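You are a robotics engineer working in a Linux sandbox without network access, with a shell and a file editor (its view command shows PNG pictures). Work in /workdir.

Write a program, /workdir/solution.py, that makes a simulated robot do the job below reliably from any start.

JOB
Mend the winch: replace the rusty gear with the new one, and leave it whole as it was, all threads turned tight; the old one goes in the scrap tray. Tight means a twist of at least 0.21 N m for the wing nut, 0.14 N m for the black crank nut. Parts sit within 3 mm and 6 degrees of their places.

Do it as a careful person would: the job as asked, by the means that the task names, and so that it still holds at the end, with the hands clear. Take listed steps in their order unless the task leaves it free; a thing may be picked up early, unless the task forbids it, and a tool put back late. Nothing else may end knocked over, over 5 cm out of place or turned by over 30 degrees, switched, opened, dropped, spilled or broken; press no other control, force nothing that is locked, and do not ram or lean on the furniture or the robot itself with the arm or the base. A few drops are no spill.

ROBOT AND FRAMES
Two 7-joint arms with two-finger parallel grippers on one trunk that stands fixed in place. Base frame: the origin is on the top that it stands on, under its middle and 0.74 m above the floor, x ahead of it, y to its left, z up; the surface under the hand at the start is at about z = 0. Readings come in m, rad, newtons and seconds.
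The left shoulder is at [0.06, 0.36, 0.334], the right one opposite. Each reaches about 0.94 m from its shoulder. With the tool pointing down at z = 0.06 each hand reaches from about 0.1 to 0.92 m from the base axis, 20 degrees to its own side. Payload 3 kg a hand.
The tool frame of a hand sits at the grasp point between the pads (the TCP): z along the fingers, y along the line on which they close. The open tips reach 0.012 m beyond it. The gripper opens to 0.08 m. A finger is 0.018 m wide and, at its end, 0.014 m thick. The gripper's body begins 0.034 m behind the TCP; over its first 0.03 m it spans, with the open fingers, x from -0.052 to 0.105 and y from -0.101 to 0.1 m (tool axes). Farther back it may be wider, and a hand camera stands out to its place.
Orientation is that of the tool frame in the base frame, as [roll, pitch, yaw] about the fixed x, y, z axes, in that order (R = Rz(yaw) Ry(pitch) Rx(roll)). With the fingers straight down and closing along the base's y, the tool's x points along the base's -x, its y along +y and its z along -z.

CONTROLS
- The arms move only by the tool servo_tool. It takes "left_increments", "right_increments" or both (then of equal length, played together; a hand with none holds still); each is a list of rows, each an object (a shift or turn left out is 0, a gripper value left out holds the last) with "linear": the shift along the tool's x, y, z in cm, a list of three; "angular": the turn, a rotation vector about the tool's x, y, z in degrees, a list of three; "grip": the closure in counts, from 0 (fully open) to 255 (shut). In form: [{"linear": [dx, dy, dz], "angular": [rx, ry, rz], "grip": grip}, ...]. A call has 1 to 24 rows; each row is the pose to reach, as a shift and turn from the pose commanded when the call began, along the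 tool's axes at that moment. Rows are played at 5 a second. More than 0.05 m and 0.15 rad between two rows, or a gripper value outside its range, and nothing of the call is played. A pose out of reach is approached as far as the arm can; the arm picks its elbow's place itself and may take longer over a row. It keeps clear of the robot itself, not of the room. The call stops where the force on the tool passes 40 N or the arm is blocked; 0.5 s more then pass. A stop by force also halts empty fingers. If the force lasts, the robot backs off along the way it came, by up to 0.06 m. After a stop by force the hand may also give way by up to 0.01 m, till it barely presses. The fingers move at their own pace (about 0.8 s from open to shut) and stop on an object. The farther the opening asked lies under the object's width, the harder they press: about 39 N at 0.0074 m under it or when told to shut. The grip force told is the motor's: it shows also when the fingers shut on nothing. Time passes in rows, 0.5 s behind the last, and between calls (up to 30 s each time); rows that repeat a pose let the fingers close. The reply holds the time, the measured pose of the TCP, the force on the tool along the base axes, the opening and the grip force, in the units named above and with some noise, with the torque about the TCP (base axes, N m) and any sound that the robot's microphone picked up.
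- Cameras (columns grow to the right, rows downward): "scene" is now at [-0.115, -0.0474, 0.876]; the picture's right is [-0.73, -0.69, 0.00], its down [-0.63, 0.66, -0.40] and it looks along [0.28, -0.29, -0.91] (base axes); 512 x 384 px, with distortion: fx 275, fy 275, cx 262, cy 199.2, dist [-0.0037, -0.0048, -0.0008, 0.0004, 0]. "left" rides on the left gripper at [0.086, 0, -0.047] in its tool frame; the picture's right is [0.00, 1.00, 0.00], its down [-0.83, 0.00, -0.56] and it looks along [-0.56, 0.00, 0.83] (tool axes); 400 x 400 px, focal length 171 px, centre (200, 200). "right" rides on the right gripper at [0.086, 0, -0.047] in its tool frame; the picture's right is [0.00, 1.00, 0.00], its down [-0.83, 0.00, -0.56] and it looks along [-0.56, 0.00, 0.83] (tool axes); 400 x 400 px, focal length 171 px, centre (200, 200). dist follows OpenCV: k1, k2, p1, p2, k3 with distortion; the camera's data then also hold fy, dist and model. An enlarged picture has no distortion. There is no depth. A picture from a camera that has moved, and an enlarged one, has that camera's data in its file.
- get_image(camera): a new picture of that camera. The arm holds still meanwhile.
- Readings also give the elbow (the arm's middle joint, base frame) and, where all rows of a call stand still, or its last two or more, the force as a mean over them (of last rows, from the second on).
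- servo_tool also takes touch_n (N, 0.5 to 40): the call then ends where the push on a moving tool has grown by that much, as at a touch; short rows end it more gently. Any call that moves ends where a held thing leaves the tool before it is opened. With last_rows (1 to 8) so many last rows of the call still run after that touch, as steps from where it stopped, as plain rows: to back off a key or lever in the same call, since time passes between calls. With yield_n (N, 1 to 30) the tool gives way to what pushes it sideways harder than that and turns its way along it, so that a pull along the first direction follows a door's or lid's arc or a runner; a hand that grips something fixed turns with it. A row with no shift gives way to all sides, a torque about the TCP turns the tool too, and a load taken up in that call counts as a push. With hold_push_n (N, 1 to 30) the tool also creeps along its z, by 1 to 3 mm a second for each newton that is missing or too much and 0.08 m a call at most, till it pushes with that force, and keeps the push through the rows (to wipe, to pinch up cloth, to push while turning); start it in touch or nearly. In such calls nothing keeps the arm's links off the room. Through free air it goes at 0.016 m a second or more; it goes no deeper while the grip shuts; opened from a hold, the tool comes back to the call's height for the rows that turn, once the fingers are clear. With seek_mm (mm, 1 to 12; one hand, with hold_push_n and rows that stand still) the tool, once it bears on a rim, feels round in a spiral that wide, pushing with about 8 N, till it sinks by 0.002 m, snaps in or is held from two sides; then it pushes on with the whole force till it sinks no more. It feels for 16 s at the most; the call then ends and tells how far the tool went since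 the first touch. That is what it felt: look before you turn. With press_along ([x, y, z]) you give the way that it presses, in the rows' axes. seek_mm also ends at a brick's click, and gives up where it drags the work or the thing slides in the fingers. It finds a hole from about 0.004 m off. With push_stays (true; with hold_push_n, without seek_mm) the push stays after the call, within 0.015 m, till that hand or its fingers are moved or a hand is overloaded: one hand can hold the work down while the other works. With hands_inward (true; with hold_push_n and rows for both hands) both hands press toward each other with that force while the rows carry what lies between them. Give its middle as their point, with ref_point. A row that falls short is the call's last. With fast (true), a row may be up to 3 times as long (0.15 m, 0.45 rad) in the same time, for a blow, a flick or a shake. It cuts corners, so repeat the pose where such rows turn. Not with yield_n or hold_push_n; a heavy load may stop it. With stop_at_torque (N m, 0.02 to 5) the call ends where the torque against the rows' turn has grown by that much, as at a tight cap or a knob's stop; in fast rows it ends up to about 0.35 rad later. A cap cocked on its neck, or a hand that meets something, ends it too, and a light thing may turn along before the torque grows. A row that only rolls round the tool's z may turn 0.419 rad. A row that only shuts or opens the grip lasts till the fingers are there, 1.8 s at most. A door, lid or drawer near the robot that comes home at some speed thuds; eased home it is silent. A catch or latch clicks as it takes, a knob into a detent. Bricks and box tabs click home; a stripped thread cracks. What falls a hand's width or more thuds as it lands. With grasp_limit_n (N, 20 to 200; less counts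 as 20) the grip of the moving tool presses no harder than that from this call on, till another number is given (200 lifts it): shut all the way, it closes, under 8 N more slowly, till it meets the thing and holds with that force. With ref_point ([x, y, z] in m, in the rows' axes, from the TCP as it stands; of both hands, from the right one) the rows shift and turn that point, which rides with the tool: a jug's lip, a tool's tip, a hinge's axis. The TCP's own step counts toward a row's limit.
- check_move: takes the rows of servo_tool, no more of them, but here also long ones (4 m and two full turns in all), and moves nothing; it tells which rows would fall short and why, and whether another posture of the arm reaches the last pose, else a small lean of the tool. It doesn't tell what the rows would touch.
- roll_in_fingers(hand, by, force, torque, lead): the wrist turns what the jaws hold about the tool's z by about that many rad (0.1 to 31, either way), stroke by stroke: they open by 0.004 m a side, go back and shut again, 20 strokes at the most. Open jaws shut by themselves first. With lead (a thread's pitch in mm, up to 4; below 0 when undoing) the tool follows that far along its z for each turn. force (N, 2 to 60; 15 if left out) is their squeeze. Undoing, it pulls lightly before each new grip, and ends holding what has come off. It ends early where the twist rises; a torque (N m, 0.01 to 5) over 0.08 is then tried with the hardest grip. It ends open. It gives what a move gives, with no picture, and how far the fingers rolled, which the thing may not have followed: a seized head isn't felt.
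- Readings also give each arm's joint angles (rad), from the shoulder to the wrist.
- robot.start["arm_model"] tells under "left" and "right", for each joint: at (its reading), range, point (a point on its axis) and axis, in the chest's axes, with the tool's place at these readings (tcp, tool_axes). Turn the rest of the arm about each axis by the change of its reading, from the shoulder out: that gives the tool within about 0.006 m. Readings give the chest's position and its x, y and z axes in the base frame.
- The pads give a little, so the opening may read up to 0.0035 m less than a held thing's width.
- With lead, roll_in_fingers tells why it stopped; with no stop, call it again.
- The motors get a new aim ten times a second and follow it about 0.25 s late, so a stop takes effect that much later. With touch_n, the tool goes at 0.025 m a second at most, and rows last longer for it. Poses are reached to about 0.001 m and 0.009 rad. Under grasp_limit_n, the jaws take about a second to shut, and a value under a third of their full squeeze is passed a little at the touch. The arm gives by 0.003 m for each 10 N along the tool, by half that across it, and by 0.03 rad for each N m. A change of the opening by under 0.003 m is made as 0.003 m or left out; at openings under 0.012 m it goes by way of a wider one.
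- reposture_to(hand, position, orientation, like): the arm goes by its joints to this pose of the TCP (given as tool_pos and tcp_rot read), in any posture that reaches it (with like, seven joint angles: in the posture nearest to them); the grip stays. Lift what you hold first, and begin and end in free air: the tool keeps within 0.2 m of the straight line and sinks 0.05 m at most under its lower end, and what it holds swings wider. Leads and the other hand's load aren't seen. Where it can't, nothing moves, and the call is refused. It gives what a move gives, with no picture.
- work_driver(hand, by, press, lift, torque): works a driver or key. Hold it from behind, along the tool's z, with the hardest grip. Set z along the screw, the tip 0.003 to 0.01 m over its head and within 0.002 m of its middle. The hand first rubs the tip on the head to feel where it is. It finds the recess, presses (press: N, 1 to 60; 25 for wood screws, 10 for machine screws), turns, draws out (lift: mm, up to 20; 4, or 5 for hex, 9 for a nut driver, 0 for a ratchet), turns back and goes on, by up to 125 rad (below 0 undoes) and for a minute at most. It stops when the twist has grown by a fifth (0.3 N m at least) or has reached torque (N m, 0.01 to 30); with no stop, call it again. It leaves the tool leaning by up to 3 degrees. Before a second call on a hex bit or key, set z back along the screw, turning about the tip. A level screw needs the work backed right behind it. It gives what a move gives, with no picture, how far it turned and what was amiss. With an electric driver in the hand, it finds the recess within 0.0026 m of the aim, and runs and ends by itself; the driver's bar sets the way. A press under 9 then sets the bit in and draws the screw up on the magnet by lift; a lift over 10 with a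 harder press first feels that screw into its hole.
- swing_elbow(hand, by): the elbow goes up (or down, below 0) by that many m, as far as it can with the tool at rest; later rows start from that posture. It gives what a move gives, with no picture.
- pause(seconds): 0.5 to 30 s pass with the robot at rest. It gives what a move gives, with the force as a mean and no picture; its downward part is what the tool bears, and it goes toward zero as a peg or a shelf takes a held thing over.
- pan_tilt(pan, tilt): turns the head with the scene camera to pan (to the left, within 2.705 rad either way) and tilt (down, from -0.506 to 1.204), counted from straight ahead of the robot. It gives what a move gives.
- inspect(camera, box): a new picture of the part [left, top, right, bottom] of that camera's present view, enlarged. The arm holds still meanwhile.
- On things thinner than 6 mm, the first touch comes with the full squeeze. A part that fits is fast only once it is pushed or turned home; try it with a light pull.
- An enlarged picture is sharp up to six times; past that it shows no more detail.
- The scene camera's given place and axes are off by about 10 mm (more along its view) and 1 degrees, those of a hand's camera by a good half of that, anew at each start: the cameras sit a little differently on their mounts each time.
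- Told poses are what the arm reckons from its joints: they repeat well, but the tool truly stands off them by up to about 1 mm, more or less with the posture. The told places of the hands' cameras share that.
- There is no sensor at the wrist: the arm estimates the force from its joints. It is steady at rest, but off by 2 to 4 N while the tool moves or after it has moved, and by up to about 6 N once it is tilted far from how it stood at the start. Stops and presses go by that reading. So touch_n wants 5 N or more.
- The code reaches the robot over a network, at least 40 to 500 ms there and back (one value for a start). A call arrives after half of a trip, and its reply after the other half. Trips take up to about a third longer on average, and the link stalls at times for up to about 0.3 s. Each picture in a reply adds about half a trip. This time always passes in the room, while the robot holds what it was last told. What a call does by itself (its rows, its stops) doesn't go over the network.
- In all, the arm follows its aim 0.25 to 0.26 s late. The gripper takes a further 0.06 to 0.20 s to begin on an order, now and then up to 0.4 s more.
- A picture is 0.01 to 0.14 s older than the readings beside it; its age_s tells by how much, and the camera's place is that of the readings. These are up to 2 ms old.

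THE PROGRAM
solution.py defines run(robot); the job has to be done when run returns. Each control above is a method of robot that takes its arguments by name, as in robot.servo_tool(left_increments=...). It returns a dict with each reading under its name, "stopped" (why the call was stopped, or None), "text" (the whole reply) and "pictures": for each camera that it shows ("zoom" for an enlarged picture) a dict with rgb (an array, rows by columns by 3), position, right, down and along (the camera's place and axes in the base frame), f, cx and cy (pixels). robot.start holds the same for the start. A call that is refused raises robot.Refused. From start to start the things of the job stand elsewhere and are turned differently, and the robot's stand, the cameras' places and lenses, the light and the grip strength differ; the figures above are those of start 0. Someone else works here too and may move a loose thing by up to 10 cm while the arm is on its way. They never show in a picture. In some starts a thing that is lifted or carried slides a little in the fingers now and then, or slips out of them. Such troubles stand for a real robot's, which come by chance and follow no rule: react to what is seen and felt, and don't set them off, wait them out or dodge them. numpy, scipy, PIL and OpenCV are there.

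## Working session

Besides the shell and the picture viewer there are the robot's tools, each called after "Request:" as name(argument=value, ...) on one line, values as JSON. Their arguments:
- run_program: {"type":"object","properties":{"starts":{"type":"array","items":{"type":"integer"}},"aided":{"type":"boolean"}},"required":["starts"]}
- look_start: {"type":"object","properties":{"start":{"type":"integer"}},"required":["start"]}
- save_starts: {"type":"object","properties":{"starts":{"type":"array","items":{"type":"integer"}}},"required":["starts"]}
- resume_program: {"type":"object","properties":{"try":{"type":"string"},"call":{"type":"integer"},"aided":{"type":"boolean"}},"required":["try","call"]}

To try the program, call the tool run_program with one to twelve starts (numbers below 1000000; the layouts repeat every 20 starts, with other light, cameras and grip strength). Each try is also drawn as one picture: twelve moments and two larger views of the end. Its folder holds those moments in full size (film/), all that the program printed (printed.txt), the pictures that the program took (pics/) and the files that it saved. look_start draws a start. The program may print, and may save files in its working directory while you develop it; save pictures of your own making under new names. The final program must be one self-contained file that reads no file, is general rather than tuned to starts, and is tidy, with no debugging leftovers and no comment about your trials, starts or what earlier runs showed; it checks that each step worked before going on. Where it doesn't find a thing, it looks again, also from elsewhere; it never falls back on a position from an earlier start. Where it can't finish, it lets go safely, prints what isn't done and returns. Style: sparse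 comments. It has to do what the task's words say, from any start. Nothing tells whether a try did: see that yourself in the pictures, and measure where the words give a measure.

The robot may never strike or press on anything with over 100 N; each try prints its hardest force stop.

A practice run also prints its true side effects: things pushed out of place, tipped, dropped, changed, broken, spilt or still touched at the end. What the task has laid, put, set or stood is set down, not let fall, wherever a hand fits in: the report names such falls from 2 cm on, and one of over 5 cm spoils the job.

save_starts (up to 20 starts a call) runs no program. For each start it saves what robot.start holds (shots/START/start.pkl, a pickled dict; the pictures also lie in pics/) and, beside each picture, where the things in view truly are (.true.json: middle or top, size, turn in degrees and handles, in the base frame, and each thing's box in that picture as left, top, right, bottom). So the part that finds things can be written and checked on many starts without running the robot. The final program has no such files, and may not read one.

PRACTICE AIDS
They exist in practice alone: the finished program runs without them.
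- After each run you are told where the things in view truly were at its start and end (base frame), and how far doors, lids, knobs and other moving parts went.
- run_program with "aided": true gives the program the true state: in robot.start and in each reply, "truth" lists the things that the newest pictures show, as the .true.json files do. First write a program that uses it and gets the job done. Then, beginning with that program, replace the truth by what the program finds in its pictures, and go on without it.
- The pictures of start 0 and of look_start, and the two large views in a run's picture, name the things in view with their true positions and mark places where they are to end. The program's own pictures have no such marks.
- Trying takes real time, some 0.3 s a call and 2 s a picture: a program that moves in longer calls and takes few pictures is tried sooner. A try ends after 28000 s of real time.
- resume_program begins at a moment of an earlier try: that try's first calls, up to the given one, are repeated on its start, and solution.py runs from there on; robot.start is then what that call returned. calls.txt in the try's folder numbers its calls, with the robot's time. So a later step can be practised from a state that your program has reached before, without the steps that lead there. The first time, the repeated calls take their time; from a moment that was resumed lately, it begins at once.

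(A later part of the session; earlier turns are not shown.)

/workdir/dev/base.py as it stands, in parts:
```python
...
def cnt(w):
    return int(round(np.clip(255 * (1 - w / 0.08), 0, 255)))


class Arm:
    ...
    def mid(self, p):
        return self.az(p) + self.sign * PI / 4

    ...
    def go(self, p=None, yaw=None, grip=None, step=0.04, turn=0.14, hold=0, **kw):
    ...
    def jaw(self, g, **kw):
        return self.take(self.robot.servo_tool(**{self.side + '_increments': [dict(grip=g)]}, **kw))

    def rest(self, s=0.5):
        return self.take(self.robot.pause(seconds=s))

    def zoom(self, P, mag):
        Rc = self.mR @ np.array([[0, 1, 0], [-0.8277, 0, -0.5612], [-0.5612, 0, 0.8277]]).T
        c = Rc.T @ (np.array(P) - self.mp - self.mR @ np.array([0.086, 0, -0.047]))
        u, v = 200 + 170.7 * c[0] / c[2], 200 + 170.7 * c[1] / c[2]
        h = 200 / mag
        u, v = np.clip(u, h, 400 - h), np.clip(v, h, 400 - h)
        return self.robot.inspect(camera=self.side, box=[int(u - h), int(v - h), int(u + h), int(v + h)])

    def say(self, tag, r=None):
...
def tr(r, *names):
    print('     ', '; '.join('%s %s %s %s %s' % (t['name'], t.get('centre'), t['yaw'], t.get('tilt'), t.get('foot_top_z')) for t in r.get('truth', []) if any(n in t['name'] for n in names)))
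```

Request:
run_program(starts=[5], aided=true)

```text
start 5: the program ran to its end; ended at 125 s after 78 calls; force stops 0; side effects: winch nut is still touched; picture: runs/007_start5/film.png
truly, at the start (base frame, m): winch frame middle [0.337, 0.196, 0.055], turned -95.0 degrees; new gear middle [0.358, 0.058, 0.044], turned 88.0 degrees; winch cover plate middle [0.337, 0.196, 0.06], turned -95.0 degrees; winch crank middle [0.37, 0.164, 0.106], turned -95.0 degrees; wing nut middle [0.343, 0.272, 0.067], turned -95.0 degrees; wing nut middle [0.331, 0.12, 0.067], turned -95.0 degrees; black crank nut middle [0.334, 0.167, 0.108], turned -95.0 degrees; rusty gear middle [0.335, 0.167, 0.056], turned -95.0 degrees; winch scrap top [0.291, -0.176, 0.004], turned -85.0 degrees; leaflet middle [0.557, 0.156, 0.133], turned -86.0 degrees; oil can middle [0.63, 0.58, 0.093], turned -75.0 degrees; wire brush middle [0.62, -0.32, 0.02], turned -98.0 degrees
truly, at the end (base frame, m): winch frame middle [0.337, 0.196, 0.055], turned -95.0 degrees; new gear middle [0.358, 0.058, 0.044], turned 88.0 degrees; winch cover plate middle [0.337, 0.196, 0.06], turned -95.0 degrees; winch crank middle [0.37, 0.165, 0.105], turned -93.0 degrees; wing nut middle [0.343, 0.272, 0.067], turned -95.0 degrees; wing nut middle [0.331, 0.12, 0.067], turned -95.0 degrees; black crank nut middle [0.334, 0.167, 0.118], turned 154.0 degrees; rusty gear middle [0.335, 0.167, 0.056], turned -93.0 degrees; winch scrap top [0.291, -0.176, 0.004], turned -85.0 degrees; leaflet middle [0.557, 0.156, 0.133], turned -86.0 degrees; scrap tray middle [0.291, -0.176, 0.018], turned -85.0 degrees; oil can middle [0.63, 0.58, 0.093], turned -75.0 degrees
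aw 227.9 e 0.09 f [ 1.8 -2.  -0.5] tq [ 0.18 -0.28  0.03] w 0.0282 q3 0.76 q7 -2.48  
pull t 76.6 p [335.  167.2 117.6] e [ 0.5  0.2 -2.7] yaw 227.9 e 0.09 f [ 0.6  0.5 -7.1] tq [ 0.12 -0.29 -0.03] w 0.0282 q3 0.76 q7 -2.48  
grip t 82.5 p [334.8 166.9 117.6] e [ 0.3 -0.1 -0. ] yaw -12.9 e -0.09 f [1.3 0.2 0. ] tq [ 0.07 -0.04 -0.03] w 0.0292 q3 0.04 q7 1.33  
turn t 85.4 p [334.7 166.8 118.2] e [ 0.2 -0.2  0.6] yaw 228.0 e 0.15 f [ 0.7 -2.   2.2] tq [ 0.07  0.03 -0.14] w 0.0292 q3 0.77 q7 -2.48  
pull t 86.2 p [334.7 166.8 118.2] e [ 0.2 -0.2 -2.9] yaw 227.9 e 0.09 f [ 1.8  0.6 -5.1] tq [ 0.09 -0.01 -0.12] w 0.0292 q3 0.77 q7 -2.48  
grip t 91.9 p [334.5 167.  118. ] e [ 0.   0.  -0.5] yaw -13.1 e -0.26 f [ 0.8 -0.4  0. ] tq [ 0.13 -0.11 -0.21] w 0.0284 q3 0.01 q7 1.33  
turn t 94.7 p [334.7 167.  119. ] e [0.2 0.  0.5] yaw 228.2 e 0.38 f [ 1.6 -3.8  3.2] tq [ 0.02 -0.1  -0.02] w 0.0284 q3 0.76 q7 -2.50  
pull t 95.6 p [334.7 167.  119.1] e [ 0.2  0.  -2.9] yaw 228.1 e 0.32 f [ 2.6  1.6 -6.4] tq [ 0.11 -0.12 -0.04] w 0.0284 q3 0.76 q7 -2.50  
grip t 101.7 p [334.7 166.8 118.7] e [ 0.2 -0.2 -0.6] yaw -12.8 e 0.02 f [ 0.6 -1.3 -0.3] tq [-0.05 -0.15  0.05] w 0.0283 q3 0.04 q7 1.33  
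turn t 104.5 p [334.5 166.8 119.5] e [ 0.  -0.2  0.2] yaw 227.8 e -0.02 f [ 1.2 -1.1 -1.3] tq [ 0.14  0.05 -0.21] w 0.0283 q3 0.77 q7 -2.48  
pull t 105.4 p [334.5 166.8 119.5] e [ 0.  -0.2 -3.3] yaw 227.9 e 0.09 f [ 2.2  2.  -8.7] tq [ 0.19  0.   -0.2 ] w 0.0283 q3 0.77 q7 -2.48  
grip t 111.0 p [334.1 166.8 119.9] e [-0.4 -0.2 -0.2] yaw -12.7 e 0.14 f [ 1.2 -1.3 -1.2] tq [ 0.15  0.1  -0.12] w 0.029 q3 0.05 q7 1.34  
turn t 114.0 p [334.7 167.3 120.7] e [0.2 0.3 0.6] yaw 227.7 e -0.14 f [ 0.5 -2.2  0.6] tq [ 0.08 -0.04  0.  ] w 0.029 q3 0.78 q7 -2.48  
pull t 114.8 p [334.5 167.3 122.8] e [ 0.   0.3 -0.8] yaw 227.9 e 0.09 f [ 0.3 -2.6 -1.1] tq [ 0.31 -0.06 -0.13] w 0.029 q3 0.78 q7 -2.48  
grip t 120.9 p [334.  167.3 120.4] e [-0.5  0.3 -0.6] yaw -12.7 e 0.14 f [ 1.2 -0.6 -1.1] tq [ 0.25 -0.12  0.04] w 0.0283 q3 0.04 q7 1.33  
turn t 124.0 p [334.3 167.2 120.5] e [-0.2  0.2 -0.5] yaw 228.0 e 0.21 f [ 1.6 -0.9  0.6] tq [ 0.13  0.04 -0.14] w 0.0283 q3 0.77 q7 -2.49  
pull t 124.8 p [334.3 166.8 123.7] e [-0.2 -0.2 -0.8] yaw 227.9 e 0.09 f [ 0.7 -0.2 -0.9] tq [ 0.03 -0.03 -0.3 ] w 0.0283 q3 0.78 q7 -2.49  
      winch frame [0.337, 0.196, 0.055] -95.0 0 [0.0, 0.11]; winch crank [0.37, 0.165, 0.105] -93.0 4 [0.078, 0.133]; black crank nut [0.334, 0.167, 0.118] 154.0 0 [0.11, 0.126]
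```

```bash
cd /workdir/runs/007_start5; cut -c1-260 printed.txt | head -38; cat calls.txt | tr '\n' ';'; ls -la --time-style=full-iso solution.py printed.txt
```

```text
elbow t 8.1 p [334.4 167.  170.6] e [-0.1 -0.   0.6] yaw 107.6 e 0.09 f [ 1.6 -1.3  0.5] tq [ 0.3  -0.1  -0.13] w 0.04 q3 0.35 q7 -0.67  
down t 12.9 p [334.6 166.6 114.1] e [ 0.1 -0.4  0.6] yaw -12.8 e 0.02 f [ 1.1 -0.4  0.8] tq [ 0.13 -0.14 -0.07] w 0.04 q3 0.02 q7 1.32  
settle t 13.8 p [334.6 166.6 113.7] e [ 0.1 -0.4  0.2] yaw -12.8 e 0.02 f [0.4 0.1 0.8] tq [ 0.   -0.18 -0.05] w 0.04 q3 0.02 q7 1.32  
rest t 15.4 p [334.6 166.6 113.7] e [ 0.1 -0.4  0.2] yaw -12.8 e 0.02 f [0.4 0.1 0.8] tq [ 0.   -0.18 -0.07] w 0.04 q3 0.02 q7 1.32  
grip t 16.4 p [334.7 166.9 113.8] e [ 0.2 -0.1  0.3] yaw -12.8 e 0.02 f [0.9 1.1 0.6] tq [-0.02 -0.12 -0.03] w 0.0289 q3 0.02 q7 1.32  
rest t 18.0 p [334.7 166.9 113.8] e [ 0.2 -0.1  0.3] yaw -12.8 e 0.02 f [0.9 1.5 0.7] tq [-0.02 -0.11 -0.05] w 0.0289 q3 0.02 q7 1.32  
loosen t 19.4 p [334.7 166.9 113.8] e [ 0.2 -0.1  0.3] yaw -11.5 e -0.38 f [-0.7 -0.9  1.6] tq [ 0.06 -0.05 -0.33] w 0.0289 q3 0.03 q7 1.30  
loosen t 20.9 p [334.7 166.9 113.8] e [ 0.2 -0.1  0.3] yaw -9.9 e -0.49 f [-0.9  0.   2.8] tq [-0.17 -0.11 -0.25] w 0.0289 q3 0.03 q7 1.28  
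loosen t 22.3 p [334.7 166.9 113.8] e [ 0.2 -0.1  0.3] yaw -8.1 e -0.43 f [-0.8 -1.2  3.4] tq [ 0.26 -0.1  -0.41] w 0.0289 q3 0.04 q7 1.25  
loosen t 23.7 p [334.7 166.9 113.8] e [ 0.2 -0.1  0.3] yaw -6.5 e -0.55 f [-1.2 -1.3  2.2] tq [ 0.19  0.12 -0.17] w 0.0289 q3 0.04 q7 1.23  
loosen t 25.1 p [334.7 166.9 113.8] e [ 0.2 -0.1  0.3] yaw -4.5 e -0.26 f [ 0.  -2.   2.3] tq [ 0.16 -0.07 -0.14] w 0.0289 q3 0.05 q7 1.19  
loosen t 26.5 p [334.7 166.9 113.8] e [ 0.2 -0.1  0.3] yaw -2.9 e -0.38 f [ 1.1 -1.1  2.4] tq [ 0.15  0.08 -0.01] w 0.0289 q3 0.05 q7 1.17  
loosen t 27.9 p [334.7 166.9 113.8] e [ 0.2 -0.1  0.3] yaw -1.2 e -0.38 f [-0.3 -1.2  3.1] tq [ 0.07 -0.3  -0.07] w 0.0289 q3 0.06 q7 1.14  
loosen t 29.4 p [334.7 166.9 113.8] e [ 0.2 -0.1  0.3] yaw 0.5 e -0.42 f [-0.4 -1.7  1.6] tq [ 0.16 -0.07 -0.23] w 0.0289 q3 0.07 q7 1.11  
loosen t 30.8 p [334.7 166.8 113.8] e [ 0.2 -0.2  0.3] yaw 2.3 e -0.31 f [-1.6 -0.9  3. ] tq [ 0.28 -0.23 -0.33] w 0.0289 q3 0.07 q7 1.09  
loosen t 32.2 p [334.7 166.8 113.8] e [ 0.2 -0.2  0.3] yaw 4.1 e -0.25 f [-1.3 -1.9  2.7] tq [ 0.11  0.02 -0.09] w 0.0289 q3 0.07 q7 1.06  
loosen t 33.7 p [334.7 166.8 113.8] e [ 0.2 -0.2  0.3] yaw 6.1 e 0.03 f [-0.5 -1.7  3.6] tq [-0.12 -0.08 -0.3 ] w 0.0289 q3 0.08 q7 1.03  
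loosen t 35.1 p [334.7 166.8 113.8] e [ 0.2 -0.2  0.3] yaw 7.5 e -0.31 f [-1.1 -1.   2.5] tq [-0.05 -0.15 -0.34] w 0.0289 q3 0.09 q7 1.00  
turn t 37.7 p [334.8 166.8 114.6] e [ 0.3 -0.2  1.1] yaw 228.1 e 0.26 f [-1.5 -1.   2.4] tq [ 0.17 -0.15 -0.13] w 0.0289 q3 0.77 q7 -2.48  
pull t 38.6 p [334.8 166.8 114.6] e [ 0.3 -0.2 -2.4] yaw 228.1 e 0.26 f [-0.1  1.6 -5.1] tq [ 0.2  -0.17 -0.1 ] w 0.0289 q3 0.77 q7 -2.48  
grip t 44.2 p [334.7 167.  114.3] e [ 0.2  0.  -0. ] yaw -12.8 e 0.02 f [ 0.1 -2.1 -1.4] tq [ 0.16 -0.13 -0.05] w 0.0282 q3 0.04 q7 1.33  
turn t 47.1 p [334.7 167.  115.3] e [0.2 0.  1. ] yaw 228.1 e 0.26 f [ 0.1 -2.7  2.9] tq [ 0.02 -0.18 -0.11] w 0.0282 q3 0.78 q7 -2.47  
pull t 47.9 p [334.7 167.  115.3] e [ 0.2  0.  -2.5] yaw 227.9 e 0.09 f [ 1.2  0.7 -5.1] tq [ 0.02 -0.18 -0.11] w 0.0282 q3 0.78 q7 -2.47  
grip t 53.5 p [334.4 167.2 115.1] e [-0.1  0.2 -0.1] yaw -12.7 e 0.14 f [-0.6 -2.3 -1.2] tq [ 0.15 -0.1   0.01] w 0.029 q3 0.02 q7 1.32  
turn t 56.5 p [334.9 167.  116.1] e [0.4 0.  0.9] yaw 228.1 e 0.26 f [ 1.1 -2.7  1.9] tq [ 0.   -0.05 -0.03] w 0.029 q3 0.76 q7 -2.48  
pull t 57.3 p [334.9 167.  116.2] e [ 0.4  0.  -2.5] yaw 228.0 e 0.21 f [ 1.5  1.  -6.3] tq [ 0.04 -0.14  0.06] w 0.029 q3 0.76 q7 -2.48  
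grip t 63.2 p [334.4 166.9 115.9] e [-0.1 -0.1 -0.1] yaw -13.0 e -0.15 f [ 0.7 -0.3 -1.1] tq [ 0.01 -0.03 -0.22] w 0.0287 q3 0.04 q7 1.33  
turn t 66.1 p [334.7 167.2 116.6] e [0.2 0.2 0.6] yaw 228.0 e 0.21 f [ 0.4 -1.1  0.9] tq [-0.21  0.01 -0.26] w 0.0287 q3 0.78 q7 -2.48  
pull t 66.9 p [334.7 167.2 116.6] e [ 0.2  0.2 -2.9] yaw 227.9 e 0.09 f [ 1.3  1.5 -7.2] tq [-0.17 -0.05 -0.26] w 0.0287 q3 0.78 q7 -2.48  
grip t 73.0 p [334.2 167.1 116.6] e [-0.3  0.1 -0.2] yaw -12.7 e 0.14 f [ 0.  -2.  -0.4] tq [0.07 0.   0.04] w 0.0282 q3 0.02 q7 1.32  
turn t 75.8 p [335.  167.2 117.6] e [0.5 0.2 0.8] yaw 227.9 e 0.09 f [ 1.8 -2.  -0.5] tq [ 0.18 -0.28  0.03] w 0.0282 q3 0.76 q7 -2.48  
pull t 76.6 p [335.  167.2 117.6] e [ 0.5  0.2 -2.7] yaw 227.9 e 0.09 f [ 0.6  0.5 -7.1] tq [ 0.12 -0.29 -0.03] w 0.0282 q3 0.76 q7 -2.48  
grip t 82.5 p [334.8 166.9 117.6] e [ 0.3 -0.1 -0. ] yaw -12.9 e -0.09 f [1.3 0.2 0. ] tq [ 0.07 -0.04 -0.03] w 0.0292 q3 0.04 q7 1.33  
turn t 85.4 p [334.7 166.8 118.2] e [ 0.2 -0.2  0.6] yaw 228.0 e 0.15 f [ 0.7 -2.   2.2] tq [ 0.07  0.03 -0.14] w 0.0292 q3 0.77 q7 -2.48  
pull t 86.2 p [334.7 166.8 118.2] e [ 0.2 -0.2 -2.9] yaw 227.9 e 0.09 f [ 1.8  0.6 -5.1] tq [ 0.09 -0.01 -0.12] w 0.0292 q3 0.77 q7 -2.48  
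grip t 91.9 p [334.5 167.  118. ] e [ 0.   0.  -0.5] yaw -13.1 e -0.26 f [ 0.8 -0.4  0. ] tq [ 0.13 -0.11 -0.21] w 0.0284 q3 0.01 q7 1.33  
turn t 94.7 p [334.7 167.  119. ] e [0.2 0.  0.5] yaw 228.2 e 0.38 f [ 1.6 -3.8  3.2] tq [ 0.02 -0.1  -0.02] w 0.0284 q3 0.76 q7 -2.50  
pull t 95.6 p [334.7 167.  119.1] e [ 0.2  0.  -2.9] yaw 228.1 e 0.32 f [ 2.6  1.6 -6.4] tq [ 0.11 -0.12 -0.04] w 0.0284 q3 0.76 q7 -2.50  
1 2.8 s servo_tool;2 6.9 s servo_tool;3 8.1 s swing_elbow;4 11.7 s servo_tool;5 12.9 s servo_tool;6 13.8 s servo_tool;7 15.4 s pause;8 16.4 s servo_tool;9 18.0 s pause;10 19.4 s servo_tool;11 20.9 s servo_tool;12 22.3 s servo_tool;13 23.7 s servo_tool;14 25.1 s servo_tool;15 26.5 s servo_tool;16 27.9 s servo_tool;17 29.4 s servo_tool;18 30.8 s servo_tool;19 32.2 s servo_tool;20 33.7 s servo_tool;21 35.1 s servo_tool;22 37.7 s servo_tool;23 38.6 s servo_tool;24 39.4 s servo_tool;25 40.4 s servo_tool;26 43.2 s servo_tool;27 44.2 s servo_tool;28 47.1 s servo_tool;29 47.9 s servo_tool;30 48.7 s servo_tool;31 49.7 s servo_tool;32 52.5 s servo_tool;33 53.5 s servo_tool;34 56.5 s servo_tool;35 57.3 s servo_tool;36 58.1 s servo_tool;37 59.2 s servo_tool;38 62.0 s servo_tool;39 63.2 s servo_tool;40 66.1 s servo_tool;41 66.9 s servo_tool;42 67.7 s servo_tool;43 68.9 s servo_tool;44 71.8 s servo_tool;45 73.0 s servo_tool;46 75.8 s servo_tool;47 76.6 s servo_tool;48 77.4 s servo_tool;49 78.5 s servo_tool;50 81.3 s servo_tool;51 82.5 s servo_tool;52 85.4 s servo_tool;53 86.2 s servo_tool;54 87.0 s servo_tool;55 88.1 s servo_tool;56 90.9 s servo_tool;57 91.9 s servo_tool;58 94.7 s servo_tool;59 95.6 s servo_tool;60 96.4 s servo_tool;61 97.6 s servo_tool;62 100.4 s servo_tool;63 101.7 s servo_tool;64 104.5 s servo_tool;65 105.4 s servo_tool;66 106.2 s servo_tool;67 107.2 s servo_tool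;68 110.0 s servo_tool;69 111.0 s servo_tool;70 114.0 s servo_tool;71 114.8 s servo_tool;72 115.6 s servo_tool;73 116.7 s servo_tool;74 119.7 s servo_tool;75 120.9 s servo_tool;76 124.0 s servo_tool;77 124.8 s servo_tool;78 124.9 s inspect;-rw-r--r-- 1 agent agent 6717 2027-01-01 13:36:26.181209989 +0000 printed.txt
-rw-r--r-- 1 agent agent 5893 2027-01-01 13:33:57.864313482 +0000 solution.py
```

```bash
cd /workdir; cat dev/base.py > solution.py; cat >> solution.py <<'EOF'

def twist(A, opening):
    A.rest(0.5); a = A.t[2]; ya = A.myaw
    A.jaw(cnt(opening))
    A.rest(0.5); b = A.t[2]; yb = A.myaw
    return a - b, math.degrees(yb - ya)

def run(robot):
    A = Arm(robot, 'right')
    nut = np.array([0.3345, 0.167, 0])
    m = A.mid(nut)
    lo, hi = m - 2.1, m + 2.1
    A.say('lift', A.go(nut + 0.128 * Z))
    A.say('turnfree', A.go(yaw=hi - 0.5))
    A.say('down', A.go(nut + 0.1185 * Z, step=0.003))
    tr(A.zoom(A.mp, 3), 'black')
    for k in range(8):
        A.say('turn', A.go(yaw=lo, turn=0.41))
        tr(A.last, 'black')
        A.jaw(cnt(0.037))
        A.say('back', A.go(nut + (A.mp[2] * 0 + 0.1205 - 0.00083 * (k + 1)) * Z) and A.go(yaw=hi, turn=0.41))
        A.jaw(255)
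    tr(A.zoom(A.mp, 3), 'black')
    for k in range(14):
        A.say('step', A.go(yaw=A.yaw - 0.25))
        tr(A.last, 'black')
        if A.t[2] > 0.6: break
EOF
```

```text
(no output)
```

Request:
resume_program(try="runs/007_start5", call=77, aided=true)

```text
start 5: the program ran to its end; ended at 213 s after 59 calls; force stops 0; side effects: winch nut is still touched; picture: runs/008_start5/film.png
truly, at the start (base frame, m): winch frame middle [0.337, 0.196, 0.055], turned -95.0 degrees; new gear middle [0.358, 0.058, 0.044], turned 88.0 degrees; winch cover plate middle [0.337, 0.196, 0.06], turned -95.0 degrees; winch crank middle [0.37, 0.164, 0.106], turned -95.0 degrees; wing nut middle [0.343, 0.272, 0.067], turned -95.0 degrees; wing nut middle [0.331, 0.12, 0.067], turned -95.0 degrees; black crank nut middle [0.334, 0.167, 0.108], turned -95.0 degrees; rusty gear middle [0.335, 0.167, 0.056], turned -95.0 degrees; winch scrap top [0.291, -0.176, 0.004], turned -85.0 degrees; leaflet middle [0.557, 0.156, 0.133], turned -86.0 degrees; oil can middle [0.63, 0.58, 0.093], turned -75.0 degrees; wire brush middle [0.62, -0.32, 0.02], turned -98.0 degrees
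truly, at the end (base frame, m): winch frame middle [0.337, 0.196, 0.055], turned -95.0 degrees; new gear middle [0.358, 0.058, 0.044], turned 88.0 degrees; winch cover plate middle [0.337, 0.196, 0.06], turned -95.0 degrees; winch crank middle [0.37, 0.165, 0.106], turned -95.0 degrees; wing nut middle [0.343, 0.271, 0.067], turned -95.0 degrees; wing nut middle [0.331, 0.12, 0.067], turned -95.0 degrees; black crank nut middle [0.334, 0.167, 0.108], turned -173.0 degrees; rusty gear middle [0.334, 0.167, 0.056], turned -94.0 degrees; winch scrap top [0.291, -0.176, 0.004], turned -85.0 degrees; leaflet middle [0.557, 0.156, 0.133], turned -86.0 degrees; scrap tray middle [0.291, -0.176, 0.018], turned -85.0 degrees; oil can middle [0.63, 0.58, 0.093], turned -75.0 degrees
09] -1.0 0 [0.101, 0.117]
step t 201.2 p [334.8 166.7 114. ] e [ 0.3 -0.3  0.1] yaw 184.7 e -0.14 f [ 0.2 -3.9 -0.7] tq [0.08 0.05 0.  ] w 0.0282 q3 0.67 q7 -1.78  
      black crank nut [0.334, 0.167, 0.109] -16.0 0 [0.101, 0.117]
step t 202.2 p [334.8 166.7 114. ] e [ 0.3 -0.3  0.1] yaw 170.4 e -0.14 f [ 0.8 -3.3  0. ] tq [-0.02 -0.27  0.04] w 0.0282 q3 0.63 q7 -1.55  
      black crank nut [0.334, 0.167, 0.109] -30.0 0 [0.101, 0.117]
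step t 203.2 p [334.8 166.7 113.9] e [ 0.3 -0.3  0. ] yaw 156.0 e -0.19 f [ 1.1 -4.5  0.5] tq [ 0.24 -0.08 -0.05] w 0.0282 q3 0.58 q7 -1.33  
      black crank nut [0.334, 0.167, 0.109] -44.0 0 [0.1, 0.117]
step t 204.2 p [334.8 166.6 113.9] e [ 0.3 -0.4  0. ] yaw 142.0 e 0.15 f [-0.1 -4.7 -0.1] tq [ 0.2  -0.09 -0.03] w 0.0282 q3 0.54 q7 -1.11  
      black crank nut [0.334, 0.167, 0.108] -59.0 0 [0.1, 0.116]
step t 205.3 p [334.7 166.6 113.8] e [ 0.2 -0.4 -0.1] yaw 127.5 e -0.02 f [ 1.5 -4.5 -0.8] tq [0.06 0.08 0.  ] w 0.0282 q3 0.50 q7 -0.88  
      black crank nut [0.334, 0.167, 0.108] -73.0 0 [0.1, 0.116]
step t 206.4 p [334.7 166.6 113.8] e [ 0.2 -0.4 -0.1] yaw 113.0 e -0.19 f [ 0.6 -3.  -0.3] tq [ 0.16 -0.09  0.01] w 0.0282 q3 0.45 q7 -0.65  
      black crank nut [0.334, 0.167, 0.108] -88.0 0 [0.1, 0.116]
step t 207.4 p [334.7 166.6 113.7] e [ 0.2 -0.4 -0.2] yaw 99.0 e 0.09 f [-0.1 -3.9  0.4] tq [ 0.16 -0.09 -0.06] w 0.0282 q3 0.41 q7 -0.43  
      black crank nut [0.334, 0.167, 0.108] -101.0 0 [0.1, 0.116]
step t 208.4 p [334.7 166.6 113.7] e [ 0.2 -0.4 -0.2] yaw 84.6 e 0.03 f [ 1.2 -5.  -0.9] tq [ 0.17  0.05 -0.01] w 0.0282 q3 0.36 q7 -0.20  
      black crank nut [0.334, 0.167, 0.108] -116.0 0 [0.1, 0.116]
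step t 209.4 p [334.7 166.7 113.6] e [ 0.2 -0.3 -0.3] yaw 70.2 e -0.02 f [-0.3 -3.4 -0.7] tq [-0.06 -0.17 -0.07] w 0.0282 q3 0.32 q7 0.03  
      black crank nut [0.334, 0.167, 0.108] -130.0 0 [0.1, 0.116]
step t 210.4 p [334.7 166.7 113.6] e [ 0.2 -0.3 -0.3] yaw 56.0 e 0.09 f [ 0.9 -4.8 -0.5] tq [ 0.2  -0.15 -0.05] w 0.0282 q3 0.28 q7 0.25  
      black crank nut [0.334, 0.167, 0.108] -145.0 0 [0.1, 0.116]
step t 211.4 p [334.7 166.8 113.5] e [ 0.2 -0.2 -0.4] yaw 41.5 e -0.08 f [ 0.2 -4.5  0.2] tq [ 0.2  -0.03  0.05] w 0.0282 q3 0.23 q7 0.48  
      black crank nut [0.334, 0.167, 0.108] -159.0 0 [0.1, 0.116]
step t 212.5 p [334.7 166.8 113.5] e [ 0.2 -0.2 -0.4] yaw 27.1 e -0.19 f [ 0.5 -4.2  0. ] tq [ 0.16 -0.02  0.09] w 0.0282 q3 0.19 q7 0.71  
      black crank nut [0.334, 0.167, 0.108] -173.0 0 [0.1, 0.116]
```

```bash
cd /workdir/runs/008_start5; cut -c1-200 printed.txt | head -36;  ls -la --time-style=full-iso solution.py printed.txt; tail -3 calls.txt
```

```text
lift t 125.6 p [335.  167.1 128.6] e [0.5 0.1 0.6] yaw 227.9 e 0.00 f [ 0.5 -0.2 -1. ] tq [-0.04 -0.1  -0.21] w 0.0283 q3 0.78 q7 -2.49  
turnfree t 127.1 p [334.9 167.  128.1] e [0.4 0.  0.1] yaw 199.2 e 0.03 f [-0.7  0.2 -0.9] tq [-0.07 -0.01 -0.14] w 0.0283 q3 0.70 q7 -2.04  
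down t 128.5 p [334.8 166.8 120.6] e [ 0.3 -0.2  2.1] yaw 199.2 e 0.03 f [-0.3 -4.1  4.9] tq [ 0.21 -0.02  0.02] w 0.0283 q3 0.69 q7 -2.03  
      black crank nut [0.334, 0.167, 0.115] 125.0 0 [0.107, 0.123]
turn t 131.4 p [334.4 166.8 119.8] e [-0.1 -0.2  1.3] yaw -12.7 e 0.14 f [-2.4 -3.3  3.5] tq [0.03 0.09 0.04] w 0.0283 q3 0.05 q7 1.33  
      black crank nut [0.334, 0.167, 0.115] -87.0 0 [0.107, 0.123]
back t 136.5 p [335.2 167.3 120.4] e [0.7 0.3 0.7] yaw 228.2 e 0.38 f [ 1.2 -0.2 -1.1] tq [ 0.13  0.11 -0.24] w 0.0373 q3 0.81 q7 -2.47  
turn t 140.3 p [333.9 167.  119.4] e [-0.6  0.  -0.3] yaw -13.4 e -0.61 f [-2.4  0.   0.3] tq [ 0.23 -0.18  0.01] w 0.029 q3 0.07 q7 1.36  
      black crank nut [0.334, 0.167, 0.114] 32.0 0 [0.106, 0.122]
back t 145.0 p [335.2 167.5 119.4] e [0.7 0.5 0.6] yaw 228.0 e 0.21 f [ 0.5 -1.4  0.3] tq [ 0.13 -0.28 -0.09] w 0.037 q3 0.80 q7 -2.46  
turn t 148.8 p [334.2 166.8 118.4] e [-0.3 -0.2 -0.4] yaw -13.0 e -0.15 f [-2.4 -3.2  0.2] tq [ 0.16 -0.12 -0.21] w 0.0283 q3 0.04 q7 1.33  
      black crank nut [0.334, 0.167, 0.113] 151.0 0 [0.105, 0.121]
back t 153.5 p [335.3 167.4 118.8] e [0.8 0.4 0.8] yaw 228.3 e 0.49 f [ 0.9 -1.4 -1.5] tq [ 0.15 -0.09 -0.08] w 0.0373 q3 0.80 q7 -2.47  
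turn t 157.5 p [334.2 166.9 117.7] e [-0.3 -0.1 -0.3] yaw -13.0 e -0.15 f [-3.  -1.7  0.2] tq [ 0.21 -0.25 -0.02] w 0.0286 q3 0.07 q7 1.35  
      black crank nut [0.334, 0.167, 0.112] -90.0 0 [0.104, 0.12]
back t 162.2 p [334.5 167.4 118. ] e [0.  0.4 0.8] yaw 228.4 e 0.61 f [ 0. -1.  0.] tq [ 0.17 -0.19 -0.07] w 0.0374 q3 0.80 q7 -2.47  
turn t 166.0 p [334.2 166.9 116.9] e [-0.3 -0.1 -0.3] yaw -13.3 e -0.49 f [-0.5  0.2 -0.9] tq [ 0.05  0.09 -0.03] w 0.0292 q3 0.07 q7 1.36  
      black crank nut [0.334, 0.167, 0.111] 29.0 0 [0.103, 0.119]
back t 170.7 p [335.3 167.1 116.5] e [0.8 0.1 0.2] yaw 228.2 e 0.44 f [ 1.1 -0.7 -0.6] tq [ 0.02  0.   -0.11] w 0.0371 q3 0.80 q7 -2.47  
turn t 174.7 p [333.9 167.1 115.6] e [-0.6  0.1 -0.8] yaw -13.1 e -0.26 f [-2.6 -1.7  0.2] tq [ 0.04 -0.07 -0.1 ] w 0.0282 q3 0.07 q7 1.35  
      black crank nut [0.334, 0.167, 0.11] 149.0 0 [0.102, 0.118]
back t 179.9 p [334.9 167.2 116. ] e [0.4 0.2 0.5] yaw 228.1 e 0.32 f [-0.1 -0.6 -0.4] tq [ 0.08 -0.18  0.03] w 0.0372 q3 0.80 q7 -2.46  
turn t 183.7 p [334.  166.8 115.1] e [-0.5 -0.2 -0.4] yaw -13.2 e -0.38 f [-1.5 -0.7 -0.8] tq [ 0.06 -0.03  0.1 ] w 0.0286 q3 0.07 q7 1.36  
      black crank nut [0.334, 0.167, 0.11] -92.0 0 [0.102, 0.118]
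back t 188.4 p [334.7 167.2 115.1] e [0.2 0.2 0.4] yaw 228.0 e 0.21 f [ 0.3 -0.6  0.1] tq [ 0.   -0.08 -0.06] w 0.0366 q3 0.80 q7 -2.45  
turn t 192.2 p [334.2 167.  114.2] e [-0.3  0.  -0.5] yaw -13.1 e -0.26 f [-1.8 -0.3 -0.4] tq [-0.01 -0.13  0.07] w 0.029 q3 0.07 q7 1.35  
      black crank nut [0.334, 0.167, 0.109] 28.0 0 [0.101, 0.117]
back t 196.9 p [334.5 167.3 114.7] e [0.  0.3 0.8] yaw 228.2 e 0.38 f [ 0.7  0.3 -0.2] tq [-0.01 -0.03 -0.1 ] w 0.037 q3 0.80 q7 -2.46  
      black crank nut [0.334, 0.167, 0.109] 27.0 0 [0.101, 0.117]
step t 199.1 p [334.8 166.7 114.1] e [ 0.3 -0.3  0.2] yaw 213.2 e -0.25 f [-0.1 -5.7  0.4] tq [ 0.08 -0.07  0.05] w 0.0282 q3 0.75 q7 -2.23  
      black crank nut [0.334, 0.167, 0.109] 13.0 0 [0.101, 0.117]
step t 200.1 p [334.8 166.7 114.1] e [ 0.3 -0.3  0.2] yaw 199.2 e 0.03 f [-1.1 -4.   2.3] tq [-0.07 -0.25 -0.02] w 0.0282 q3 0.71 q7 -2.01  
      black crank nut [0.334, 0.167, 0.109] -1.0 0 [0.101, 0.117]
step t 201.2 p [334.8 166.7 114. ] e [ 0.3 -0.3  0.1] yaw 184.7 e -0.14 f [ 0.2 -3.9 -0.7] tq [0.08 0.05 0.  ] w 0.0282 q3 0.67 q7 -1.78  
      black crank nut [0.334, 0.167, 0.109] -16.0 0 [0.101, 0.117]
step t 202.2 p [334.8 166.7 114. ] e [ 0.3 -0.3  0.1] yaw 170.4 e -0.14 f [ 0.8 -3.3  0. ] tq [-0.02 -0.27  0.04] w 0.0282 q3 0.63 q7 -1.55  
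-rw-r--r-- 1 agent agent 6194 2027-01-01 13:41:33.980050915 +0000 printed.txt
-rw-r--r-- 1 agent agent 5698 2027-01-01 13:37:42.335827612 +0000 solution.py
134 210.4 s servo_tool
135 211.4 s servo_tool
136 212.5 s servo_tool
```

```bash
cd /workdir; cat dev/base.py > solution.py; cat >> solution.py <<'EOF'

def twist(A, opening):
    A.rest(0.5); a = A.t[2]; ya = A.myaw
    A.jaw(cnt(opening))
    A.rest(0.5); b = A.t[2]; yb = A.myaw
    return round(a - b, 2), round(math.degrees(yb - ya), 2)

def run(robot):
    A = Arm(robot, 'right')
    nut = np.array([0.3345, 0.167, 0])
    m = A.mid(nut)
    lo, hi = m - 2.1, m + 2.1
    A.jaw(cnt(0.037))
    A.go(nut + 0.1135 * Z)
    A.go(yaw=hi, turn=0.41)
    A.jaw(255)
    n = 0
    for k in range(45):
        A.say('step', A.go(yaw=A.yaw - 0.09))
        tr(A.last, 'black', 'frame')
        if A.t[2] > 0.25:
            print('twist', twist(A, 0.037))
            tr(A.last, 'black')
            A.jaw(255)
            n += 1
            if n > 9: break
EOF
```

```text
(no output)
```

Request:
resume_program(try="runs/008_start5", call=136, aided=true)

```text
start 5: the program ran to its end; ended at 287 s after 69 calls; force stops 0; side effects: winch nut is still touched; picture: runs/009_start5/film.png
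truly, at the start (base frame, m): winch frame middle [0.337, 0.196, 0.055], turned -95.0 degrees; new gear middle [0.358, 0.058, 0.044], turned 88.0 degrees; winch cover plate middle [0.337, 0.196, 0.06], turned -95.0 degrees; winch crank middle [0.37, 0.164, 0.106], turned -95.0 degrees; wing nut middle [0.343, 0.272, 0.067], turned -95.0 degrees; wing nut middle [0.331, 0.12, 0.067], turned -95.0 degrees; black crank nut middle [0.334, 0.167, 0.108], turned -95.0 degrees; rusty gear middle [0.335, 0.167, 0.056], turned -95.0 degrees; winch scrap top [0.291, -0.176, 0.004], turned -85.0 degrees; leaflet middle [0.557, 0.156, 0.133], turned -86.0 degrees; oil can middle [0.63, 0.58, 0.093], turned -75.0 degrees; wire brush middle [0.62, -0.32, 0.02], turned -98.0 degrees
truly, at the end (base frame, m): winch frame middle [0.337, 0.196, 0.055], turned -95.0 degrees; new gear middle [0.358, 0.058, 0.044], turned 88.0 degrees; winch cover plate middle [0.337, 0.196, 0.06], turned -95.0 degrees; winch crank middle [0.369, 0.164, 0.106], turned -96.0 degrees; wing nut middle [0.343, 0.272, 0.067], turned -95.0 degrees; wing nut middle [0.331, 0.12, 0.067], turned -95.0 degrees; black crank nut middle [0.334, 0.167, 0.108], turned 123.0 degrees; rusty gear middle [0.334, 0.167, 0.056], turned -95.0 degrees; winch scrap top [0.291, -0.176, 0.004], turned -85.0 degrees; leaflet middle [0.557, 0.156, 0.133], turned -86.0 degrees; scrap tray middle [0.291, -0.176, 0.018], turned -85.0 degrees; oil can middle [0.63, 0.58, 0.093], turned -75.0 degrees
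.337, 0.196, 0.055] -95.0 0 [0.0, 0.11]; black crank nut [0.334, 0.167, 0.108] 123.0 0 [0.1, 0.116]
twist (np.float64(0.76), 0.23)
      black crank nut [0.334, 0.167, 0.108] 124.0 0 [0.1, 0.116]
step t 258.1 p [334.9 166.8 114.4] e [ 0.4 -0.2  0.9] yaw 131.1 e 1.30 f [-2.5 -4.5  1.6] tq [-0.14  0.02  0.56] w 0.0289 q3 0.51 q7 -0.93  
      winch frame [0.337, 0.196, 0.055] -95.0 0 [0.0, 0.11]; black crank nut [0.334, 0.167, 0.108] 123.0 0 [0.1, 0.116]
twist (np.float64(0.69), 0.17)
      black crank nut [0.334, 0.167, 0.108] 124.0 0 [0.1, 0.116]
step t 263.7 p [334.4 167.5 114.4] e [-0.1  0.5  0.9] yaw 125.7 e 1.01 f [-0.6 -1.5  0. ] tq [-0.01  0.01  0.46] w 0.0292 q3 0.49 q7 -0.85  
      winch frame [0.337, 0.196, 0.055] -95.0 0 [0.0, 0.11]; black crank nut [0.334, 0.167, 0.108] 123.0 0 [0.1, 0.116]
twist (np.float64(0.44), -0.97)
      black crank nut [0.334, 0.167, 0.108] 124.0 0 [0.1, 0.116]
step t 269.3 p [334.4 167.3 114.3] e [-0.1  0.3  0.8] yaw 120.3 e 0.78 f [-1.8 -2.2  0.1] tq [0.08 0.01 0.33] w 0.0292 q3 0.47 q7 -0.76  
      winch frame [0.337, 0.196, 0.055] -95.0 0 [0.0, 0.11]; black crank nut [0.334, 0.167, 0.108] 123.0 0 [0.1, 0.116]
twist (np.float64(0.26), -0.63)
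      black crank nut [0.334, 0.167, 0.108] 124.0 0 [0.1, 0.116]
step t 275.1 p [334.3 167.6 114.1] e [-0.2  0.6  0.6] yaw 114.9 e 0.55 f [-1.7 -0.4  0.2] tq [-0.03 -0.15  0.24] w 0.0289 q3 0.46 q7 -0.67  
      winch frame [0.337, 0.196, 0.055] -95.0 0 [0.0, 0.11]; black crank nut [0.334, 0.167, 0.108] 123.0 0 [0.1, 0.116]
step t 275.9 p [334.8 166.7 114. ] e [ 0.3 -0.3  0.5] yaw 109.7 e 0.49 f [-4.1 -5.5  1. ] tq [ 0.08 -0.19  0.21] w 0.0286 q3 0.45 q7 -0.60  
      winch frame [0.337, 0.196, 0.055] -95.0 0 [0.0, 0.11]; black crank nut [0.334, 0.167, 0.108] 123.0 0 [0.1, 0.116]
step t 276.7 p [334.5 167.6 114. ] e [0.  0.6 0.5] yaw 105.2 e 1.12 f [-2.5 -4.   0. ] tq [ 0.07 -0.03  0.38] w 0.0283 q3 0.43 q7 -0.52  
      winch frame [0.337, 0.196, 0.055] -95.0 0 [0.0, 0.11]; black crank nut [0.334, 0.167, 0.108] 123.0 0 [0.1, 0.116]
twist (np.float64(0.31), -1.09)
      black crank nut [0.334, 0.167, 0.108] 123.0 0 [0.1, 0.116]
step t 281.8 p [334.6 166.9 114.1] e [ 0.1 -0.1  0.6] yaw 100.6 e 1.70 f [-3.4 -3.4 -0.5] tq [ 0.04 -0.22  0.68] w 0.0284 q3 0.41 q7 -0.45  
      winch frame [0.337, 0.196, 0.055] -95.0 0 [0.0, 0.11]; black crank nut [0.334, 0.167, 0.108] 123.0 0 [0.1, 0.116]
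twist (np.float64(0.76), 0.34)
      black crank nut [0.334, 0.167, 0.108] 123.0 0 [0.1, 0.116]
```

```bash
cd /workdir/runs/009_start5; cut -c1-200 printed.txt | sed 's/winch frame \[0.337, 0.196, 0.055\] -95.0 0 \[0.0, 0.11\]; //' | head -70;  ls -la --time-style=full-iso solution.py printed.txt; tail -3 calls.txt
```

```text
step t 219.1 p [334.9 167.3 114.4] e [0.4 0.3 0.9] yaw 223.0 e 0.32 f [-0.9 -5.   0.4] tq [ 0.06 -0.06 -0.03] w 0.029 q3 0.78 q7 -2.38  
      black crank nut [0.334, 0.167, 0.108] -178.0 0 [0.1, 0.116]
step t 219.9 p [334.9 167.3 114.4] e [0.4 0.3 0.9] yaw 217.8 e 0.32 f [-1.5 -4.9 -0.4] tq [-0.14 -0.08 -0.05] w 0.029 q3 0.76 q7 -2.29  
      black crank nut [0.334, 0.167, 0.108] 176.0 0 [0.1, 0.116]
step t 220.8 p [335.  167.3 114.4] e [0.5 0.3 0.9] yaw 212.5 e 0.15 f [-0.9 -5.7  0.3] tq [ 0.16 -0.18 -0.01] w 0.029 q3 0.75 q7 -2.21  
      black crank nut [0.334, 0.167, 0.108] 171.0 0 [0.1, 0.116]
step t 221.6 p [335.1 167.  114.3] e [0.6 0.  0.8] yaw 207.2 e 0.03 f [-0.8 -5.7  0.2] tq [ 0.26 -0.12 -0.01] w 0.029 q3 0.73 q7 -2.13  
      black crank nut [0.334, 0.167, 0.108] 166.0 0 [0.1, 0.116]
step t 222.4 p [335.1 167.  114.3] e [0.6 0.  0.8] yaw 202.4 e 0.38 f [ 0.2 -4.8  1.4] tq [-0.05 -0.03  0.1 ] w 0.029 q3 0.72 q7 -2.05  
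      black crank nut [0.334, 0.167, 0.108] 161.0 0 [0.1, 0.116]
step t 223.2 p [335.2 167.  114.3] e [0.7 0.  0.8] yaw 197.0 e 0.15 f [ 0.  -2.8  0.9] tq [-0.16  0.05 -0.04] w 0.029 q3 0.70 q7 -1.97  
      black crank nut [0.334, 0.167, 0.108] 156.0 0 [0.1, 0.116]
step t 224.0 p [335.2 166.9 114.3] e [ 0.7 -0.1  0.8] yaw 192.1 e 0.38 f [ 0.9 -6.  -0.3] tq [ 0.09 -0.06  0.05] w 0.029 q3 0.69 q7 -1.89  
      black crank nut [0.334, 0.167, 0.108] 151.0 0 [0.1, 0.116]
step t 224.8 p [335.2 166.9 114.3] e [ 0.7 -0.1  0.8] yaw 186.9 e 0.38 f [ 0.  -3.7  0.1] tq [-0.04 -0.03  0.04] w 0.029 q3 0.67 q7 -1.81  
      black crank nut [0.334, 0.167, 0.108] 146.0 0 [0.1, 0.116]
step t 225.6 p [335.2 166.9 114.2] e [ 0.7 -0.1  0.7] yaw 181.9 e 0.49 f [ 0.5 -5.3  1. ] tq [0.   0.02 0.13] w 0.029 q3 0.66 q7 -1.73  
      black crank nut [0.334, 0.167, 0.108] 141.0 0 [0.1, 0.116]
step t 226.5 p [335.2 166.8 114.2] e [ 0.7 -0.2  0.7] yaw 176.6 e 0.38 f [-0.1 -4.2  1.8] tq [-0.16 -0.05  0.06] w 0.029 q3 0.64 q7 -1.64  
      black crank nut [0.334, 0.167, 0.108] 135.0 0 [0.1, 0.116]
step t 227.3 p [335.2 166.8 114.2] e [ 0.7 -0.2  0.7] yaw 171.7 e 0.61 f [ 0.  -4.6 -0.8] tq [-0.08 -0.16  0.09] w 0.029 q3 0.63 q7 -1.57  
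      black crank nut [0.334, 0.167, 0.108] 131.0 0 [0.1, 0.116]
step t 228.1 p [335.2 166.7 114.2] e [ 0.7 -0.3  0.7] yaw 166.5 e 0.55 f [ 0.6 -4.4  0.8] tq [-0.22 -0.01  0.19] w 0.029 q3 0.61 q7 -1.49  
      black crank nut [0.334, 0.167, 0.108] 125.0 0 [0.1, 0.116]
step t 228.9 p [335.4 166.6 114.2] e [ 0.9 -0.4  0.7] yaw 161.7 e 0.95 f [ 1.2 -4.1 -1.3] tq [-0.29 -0.02  0.24] w 0.029 q3 0.60 q7 -1.41  
      black crank nut [0.334, 0.167, 0.108] 123.0 0 [0.1, 0.116]
step t 229.8 p [335.3 166.5 114.1] e [ 0.8 -0.5  0.6] yaw 156.7 e 1.07 f [-0.4 -5.3 -0.3] tq [-0.26  0.03  0.36] w 0.0288 q3 0.58 q7 -1.33  
      black crank nut [0.334, 0.167, 0.108] 123.0 0 [0.1, 0.116]
twist (np.float64(0.36), 0.11)
      black crank nut [0.334, 0.167, 0.108] 124.0 0 [0.1, 0.116]
step t 235.3 p [335.3 166.5 114. ] e [ 0.8 -0.5  0.5] yaw 151.2 e 0.78 f [-0.1 -4.2  0.8] tq [ 0.02 -0.14  0.44] w 0.0286 q3 0.57 q7 -1.25  
      black crank nut [0.334, 0.167, 0.108] 123.0 0 [0.1, 0.116]
twist (np.float64(0.36), 0.0)
      black crank nut [0.334, 0.167, 0.108] 124.0 0 [0.1, 0.116]
step t 241.4 p [335.  166.5 113.9] e [ 0.5 -0.5  0.4] yaw 146.6 e 1.30 f [ 0.5 -4.4  1.3] tq [0.05 0.08 0.51] w 0.0284 q3 0.56 q7 -1.18  
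      black crank nut [0.334, 0.167, 0.108] 123.0 0 [0.1, 0.116]
twist (np.float64(0.62), -0.97)
      black crank nut [0.334, 0.167, 0.108] 124.0 0 [0.1, 0.116]
step t 247.0 p [334.9 166.6 114.6] e [ 0.4 -0.4  1.1] yaw 141.2 e 1.07 f [-0.3 -3.3  0.2] tq [-0.19  0.03  0.42] w 0.0283 q3 0.54 q7 -1.09  
      black crank nut [0.334, 0.167, 0.108] 123.0 0 [0.1, 0.116]
twist (np.float64(0.35), -0.8)
      black crank nut [0.334, 0.167, 0.108] 124.0 0 [0.1, 0.116]
step t 252.6 p [334.4 167.3 114.5] e [-0.1  0.3  1. ] yaw 136.8 e 1.81 f [-2.7 -5.7  0.1] tq [ 0.24 -0.25  0.74] w 0.0286 q3 0.53 q7 -1.02  
      black crank nut [0.334, 0.167, 0.108] 123.0 0 [0.1, 0.116]
twist (np.float64(0.76), 0.23)
      black crank nut [0.334, 0.167, 0.108] 124.0 0 [0.1, 0.116]
step t 258.1 p [334.9 166.8 114.4] e [ 0.4 -0.2  0.9] yaw 131.1 e 1.30 f [-2.5 -4.5  1.6] tq [-0.14  0.02  0.56] w 0.0289 q3 0.51 q7 -0.93  
      black crank nut [0.334, 0.167, 0.108] 123.0 0 [0.1, 0.116]
twist (np.float64(0.69), 0.17)
      black crank nut [0.334, 0.167, 0.108] 124.0 0 [0.1, 0.116]
step t 263.7 p [334.4 167.5 114.4] e [-0.1  0.5  0.9] yaw 125.7 e 1.01 f [-0.6 -1.5  0. ] tq [-0.01  0.01  0.46] w 0.0292 q3 0.49 q7 -0.85  
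      black crank nut [0.334, 0.167, 0.108] 123.0 0 [0.1, 0.116]
twist (np.float64(0.44), -0.97)
      black crank nut [0.334, 0.167, 0.108] 124.0 0 [0.1, 0.116]
step t 269.3 p [334.4 167.3 114.3] e [-0.1  0.3  0.8] yaw 120.3 e 0.78 f [-1.8 -2.2  0.1] tq [0.08 0.01 0.33] w 0.0292 q3 0.47 q7 -0.76  
      black crank nut [0.334, 0.167, 0.108] 123.0 0 [0.1, 0.116]
twist (np.float64(0.26), -0.63)
      black crank nut [0.334, 0.167, 0.108] 124.0 0 [0.1, 0.116]
step t 275.1 p [334.3 167.6 114.1] e [-0.2  0.6  0.6] yaw 114.9 e 0.55 f [-1.7 -0.4  0.2] tq [-0.03 -0.15  0.24] w 0.0289 q3 0.46 q7 -0.67  
      black crank nut [0.334, 0.167, 0.108] 123.0 0 [0.1, 0.116]
step t 275.9 p [334.8 166.7 114. ] e [ 0.3 -0.3  0.5] yaw 109.7 e 0.49 f [-4.1 -5.5  1. ] tq [ 0.08 -0.19  0.21] w 0.0286 q3 0.45 q7 -0.60  
      black crank nut [0.334, 0.167, 0.108] 123.0 0 [0.1, 0.116]
step t 276.7 p [334.5 167.6 114. ] e [0.  0.6 0.5] yaw 105.2 e 1.12 f [-2.5 -4.   0. ] tq [ 0.07 -0.03  0.38] w 0.0283 q3 0.43 q7 -0.52  
      black crank nut [0.334, 0.167, 0.108] 123.0 0 [0.1, 0.116]
twist (np.float64(0.31), -1.09)
      black crank nut [0.334, 0.167, 0.108] 123.0 0 [0.1, 0.116]
step t 281.8 p [334.6 166.9 114.1] e [ 0.1 -0.1  0.6] yaw 100.6 e 1.70 f [-3.4 -3.4 -0.5] tq [ 0.04 -0.22  0.68] w 0.0284 q3 0.41 q7 -0.45  
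      black crank nut [0.334, 0.167, 0.108] 123.0 0 [0.1, 0.116]
twist (np.float64(0.76), 0.34)
      black crank nut [0.334, 0.167, 0.108] 123.0 0 [0.1, 0.116]
-rw-r--r-- 1 agent agent 7446 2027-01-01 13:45:21.303014496 +0000 printed.txt
-rw-r--r-- 1 agent agent 5514 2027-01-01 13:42:15.718976627 +0000 solution.py
203 284.8 s servo_tool
204 286.0 s pause
205 287.0 s servo_tool
```

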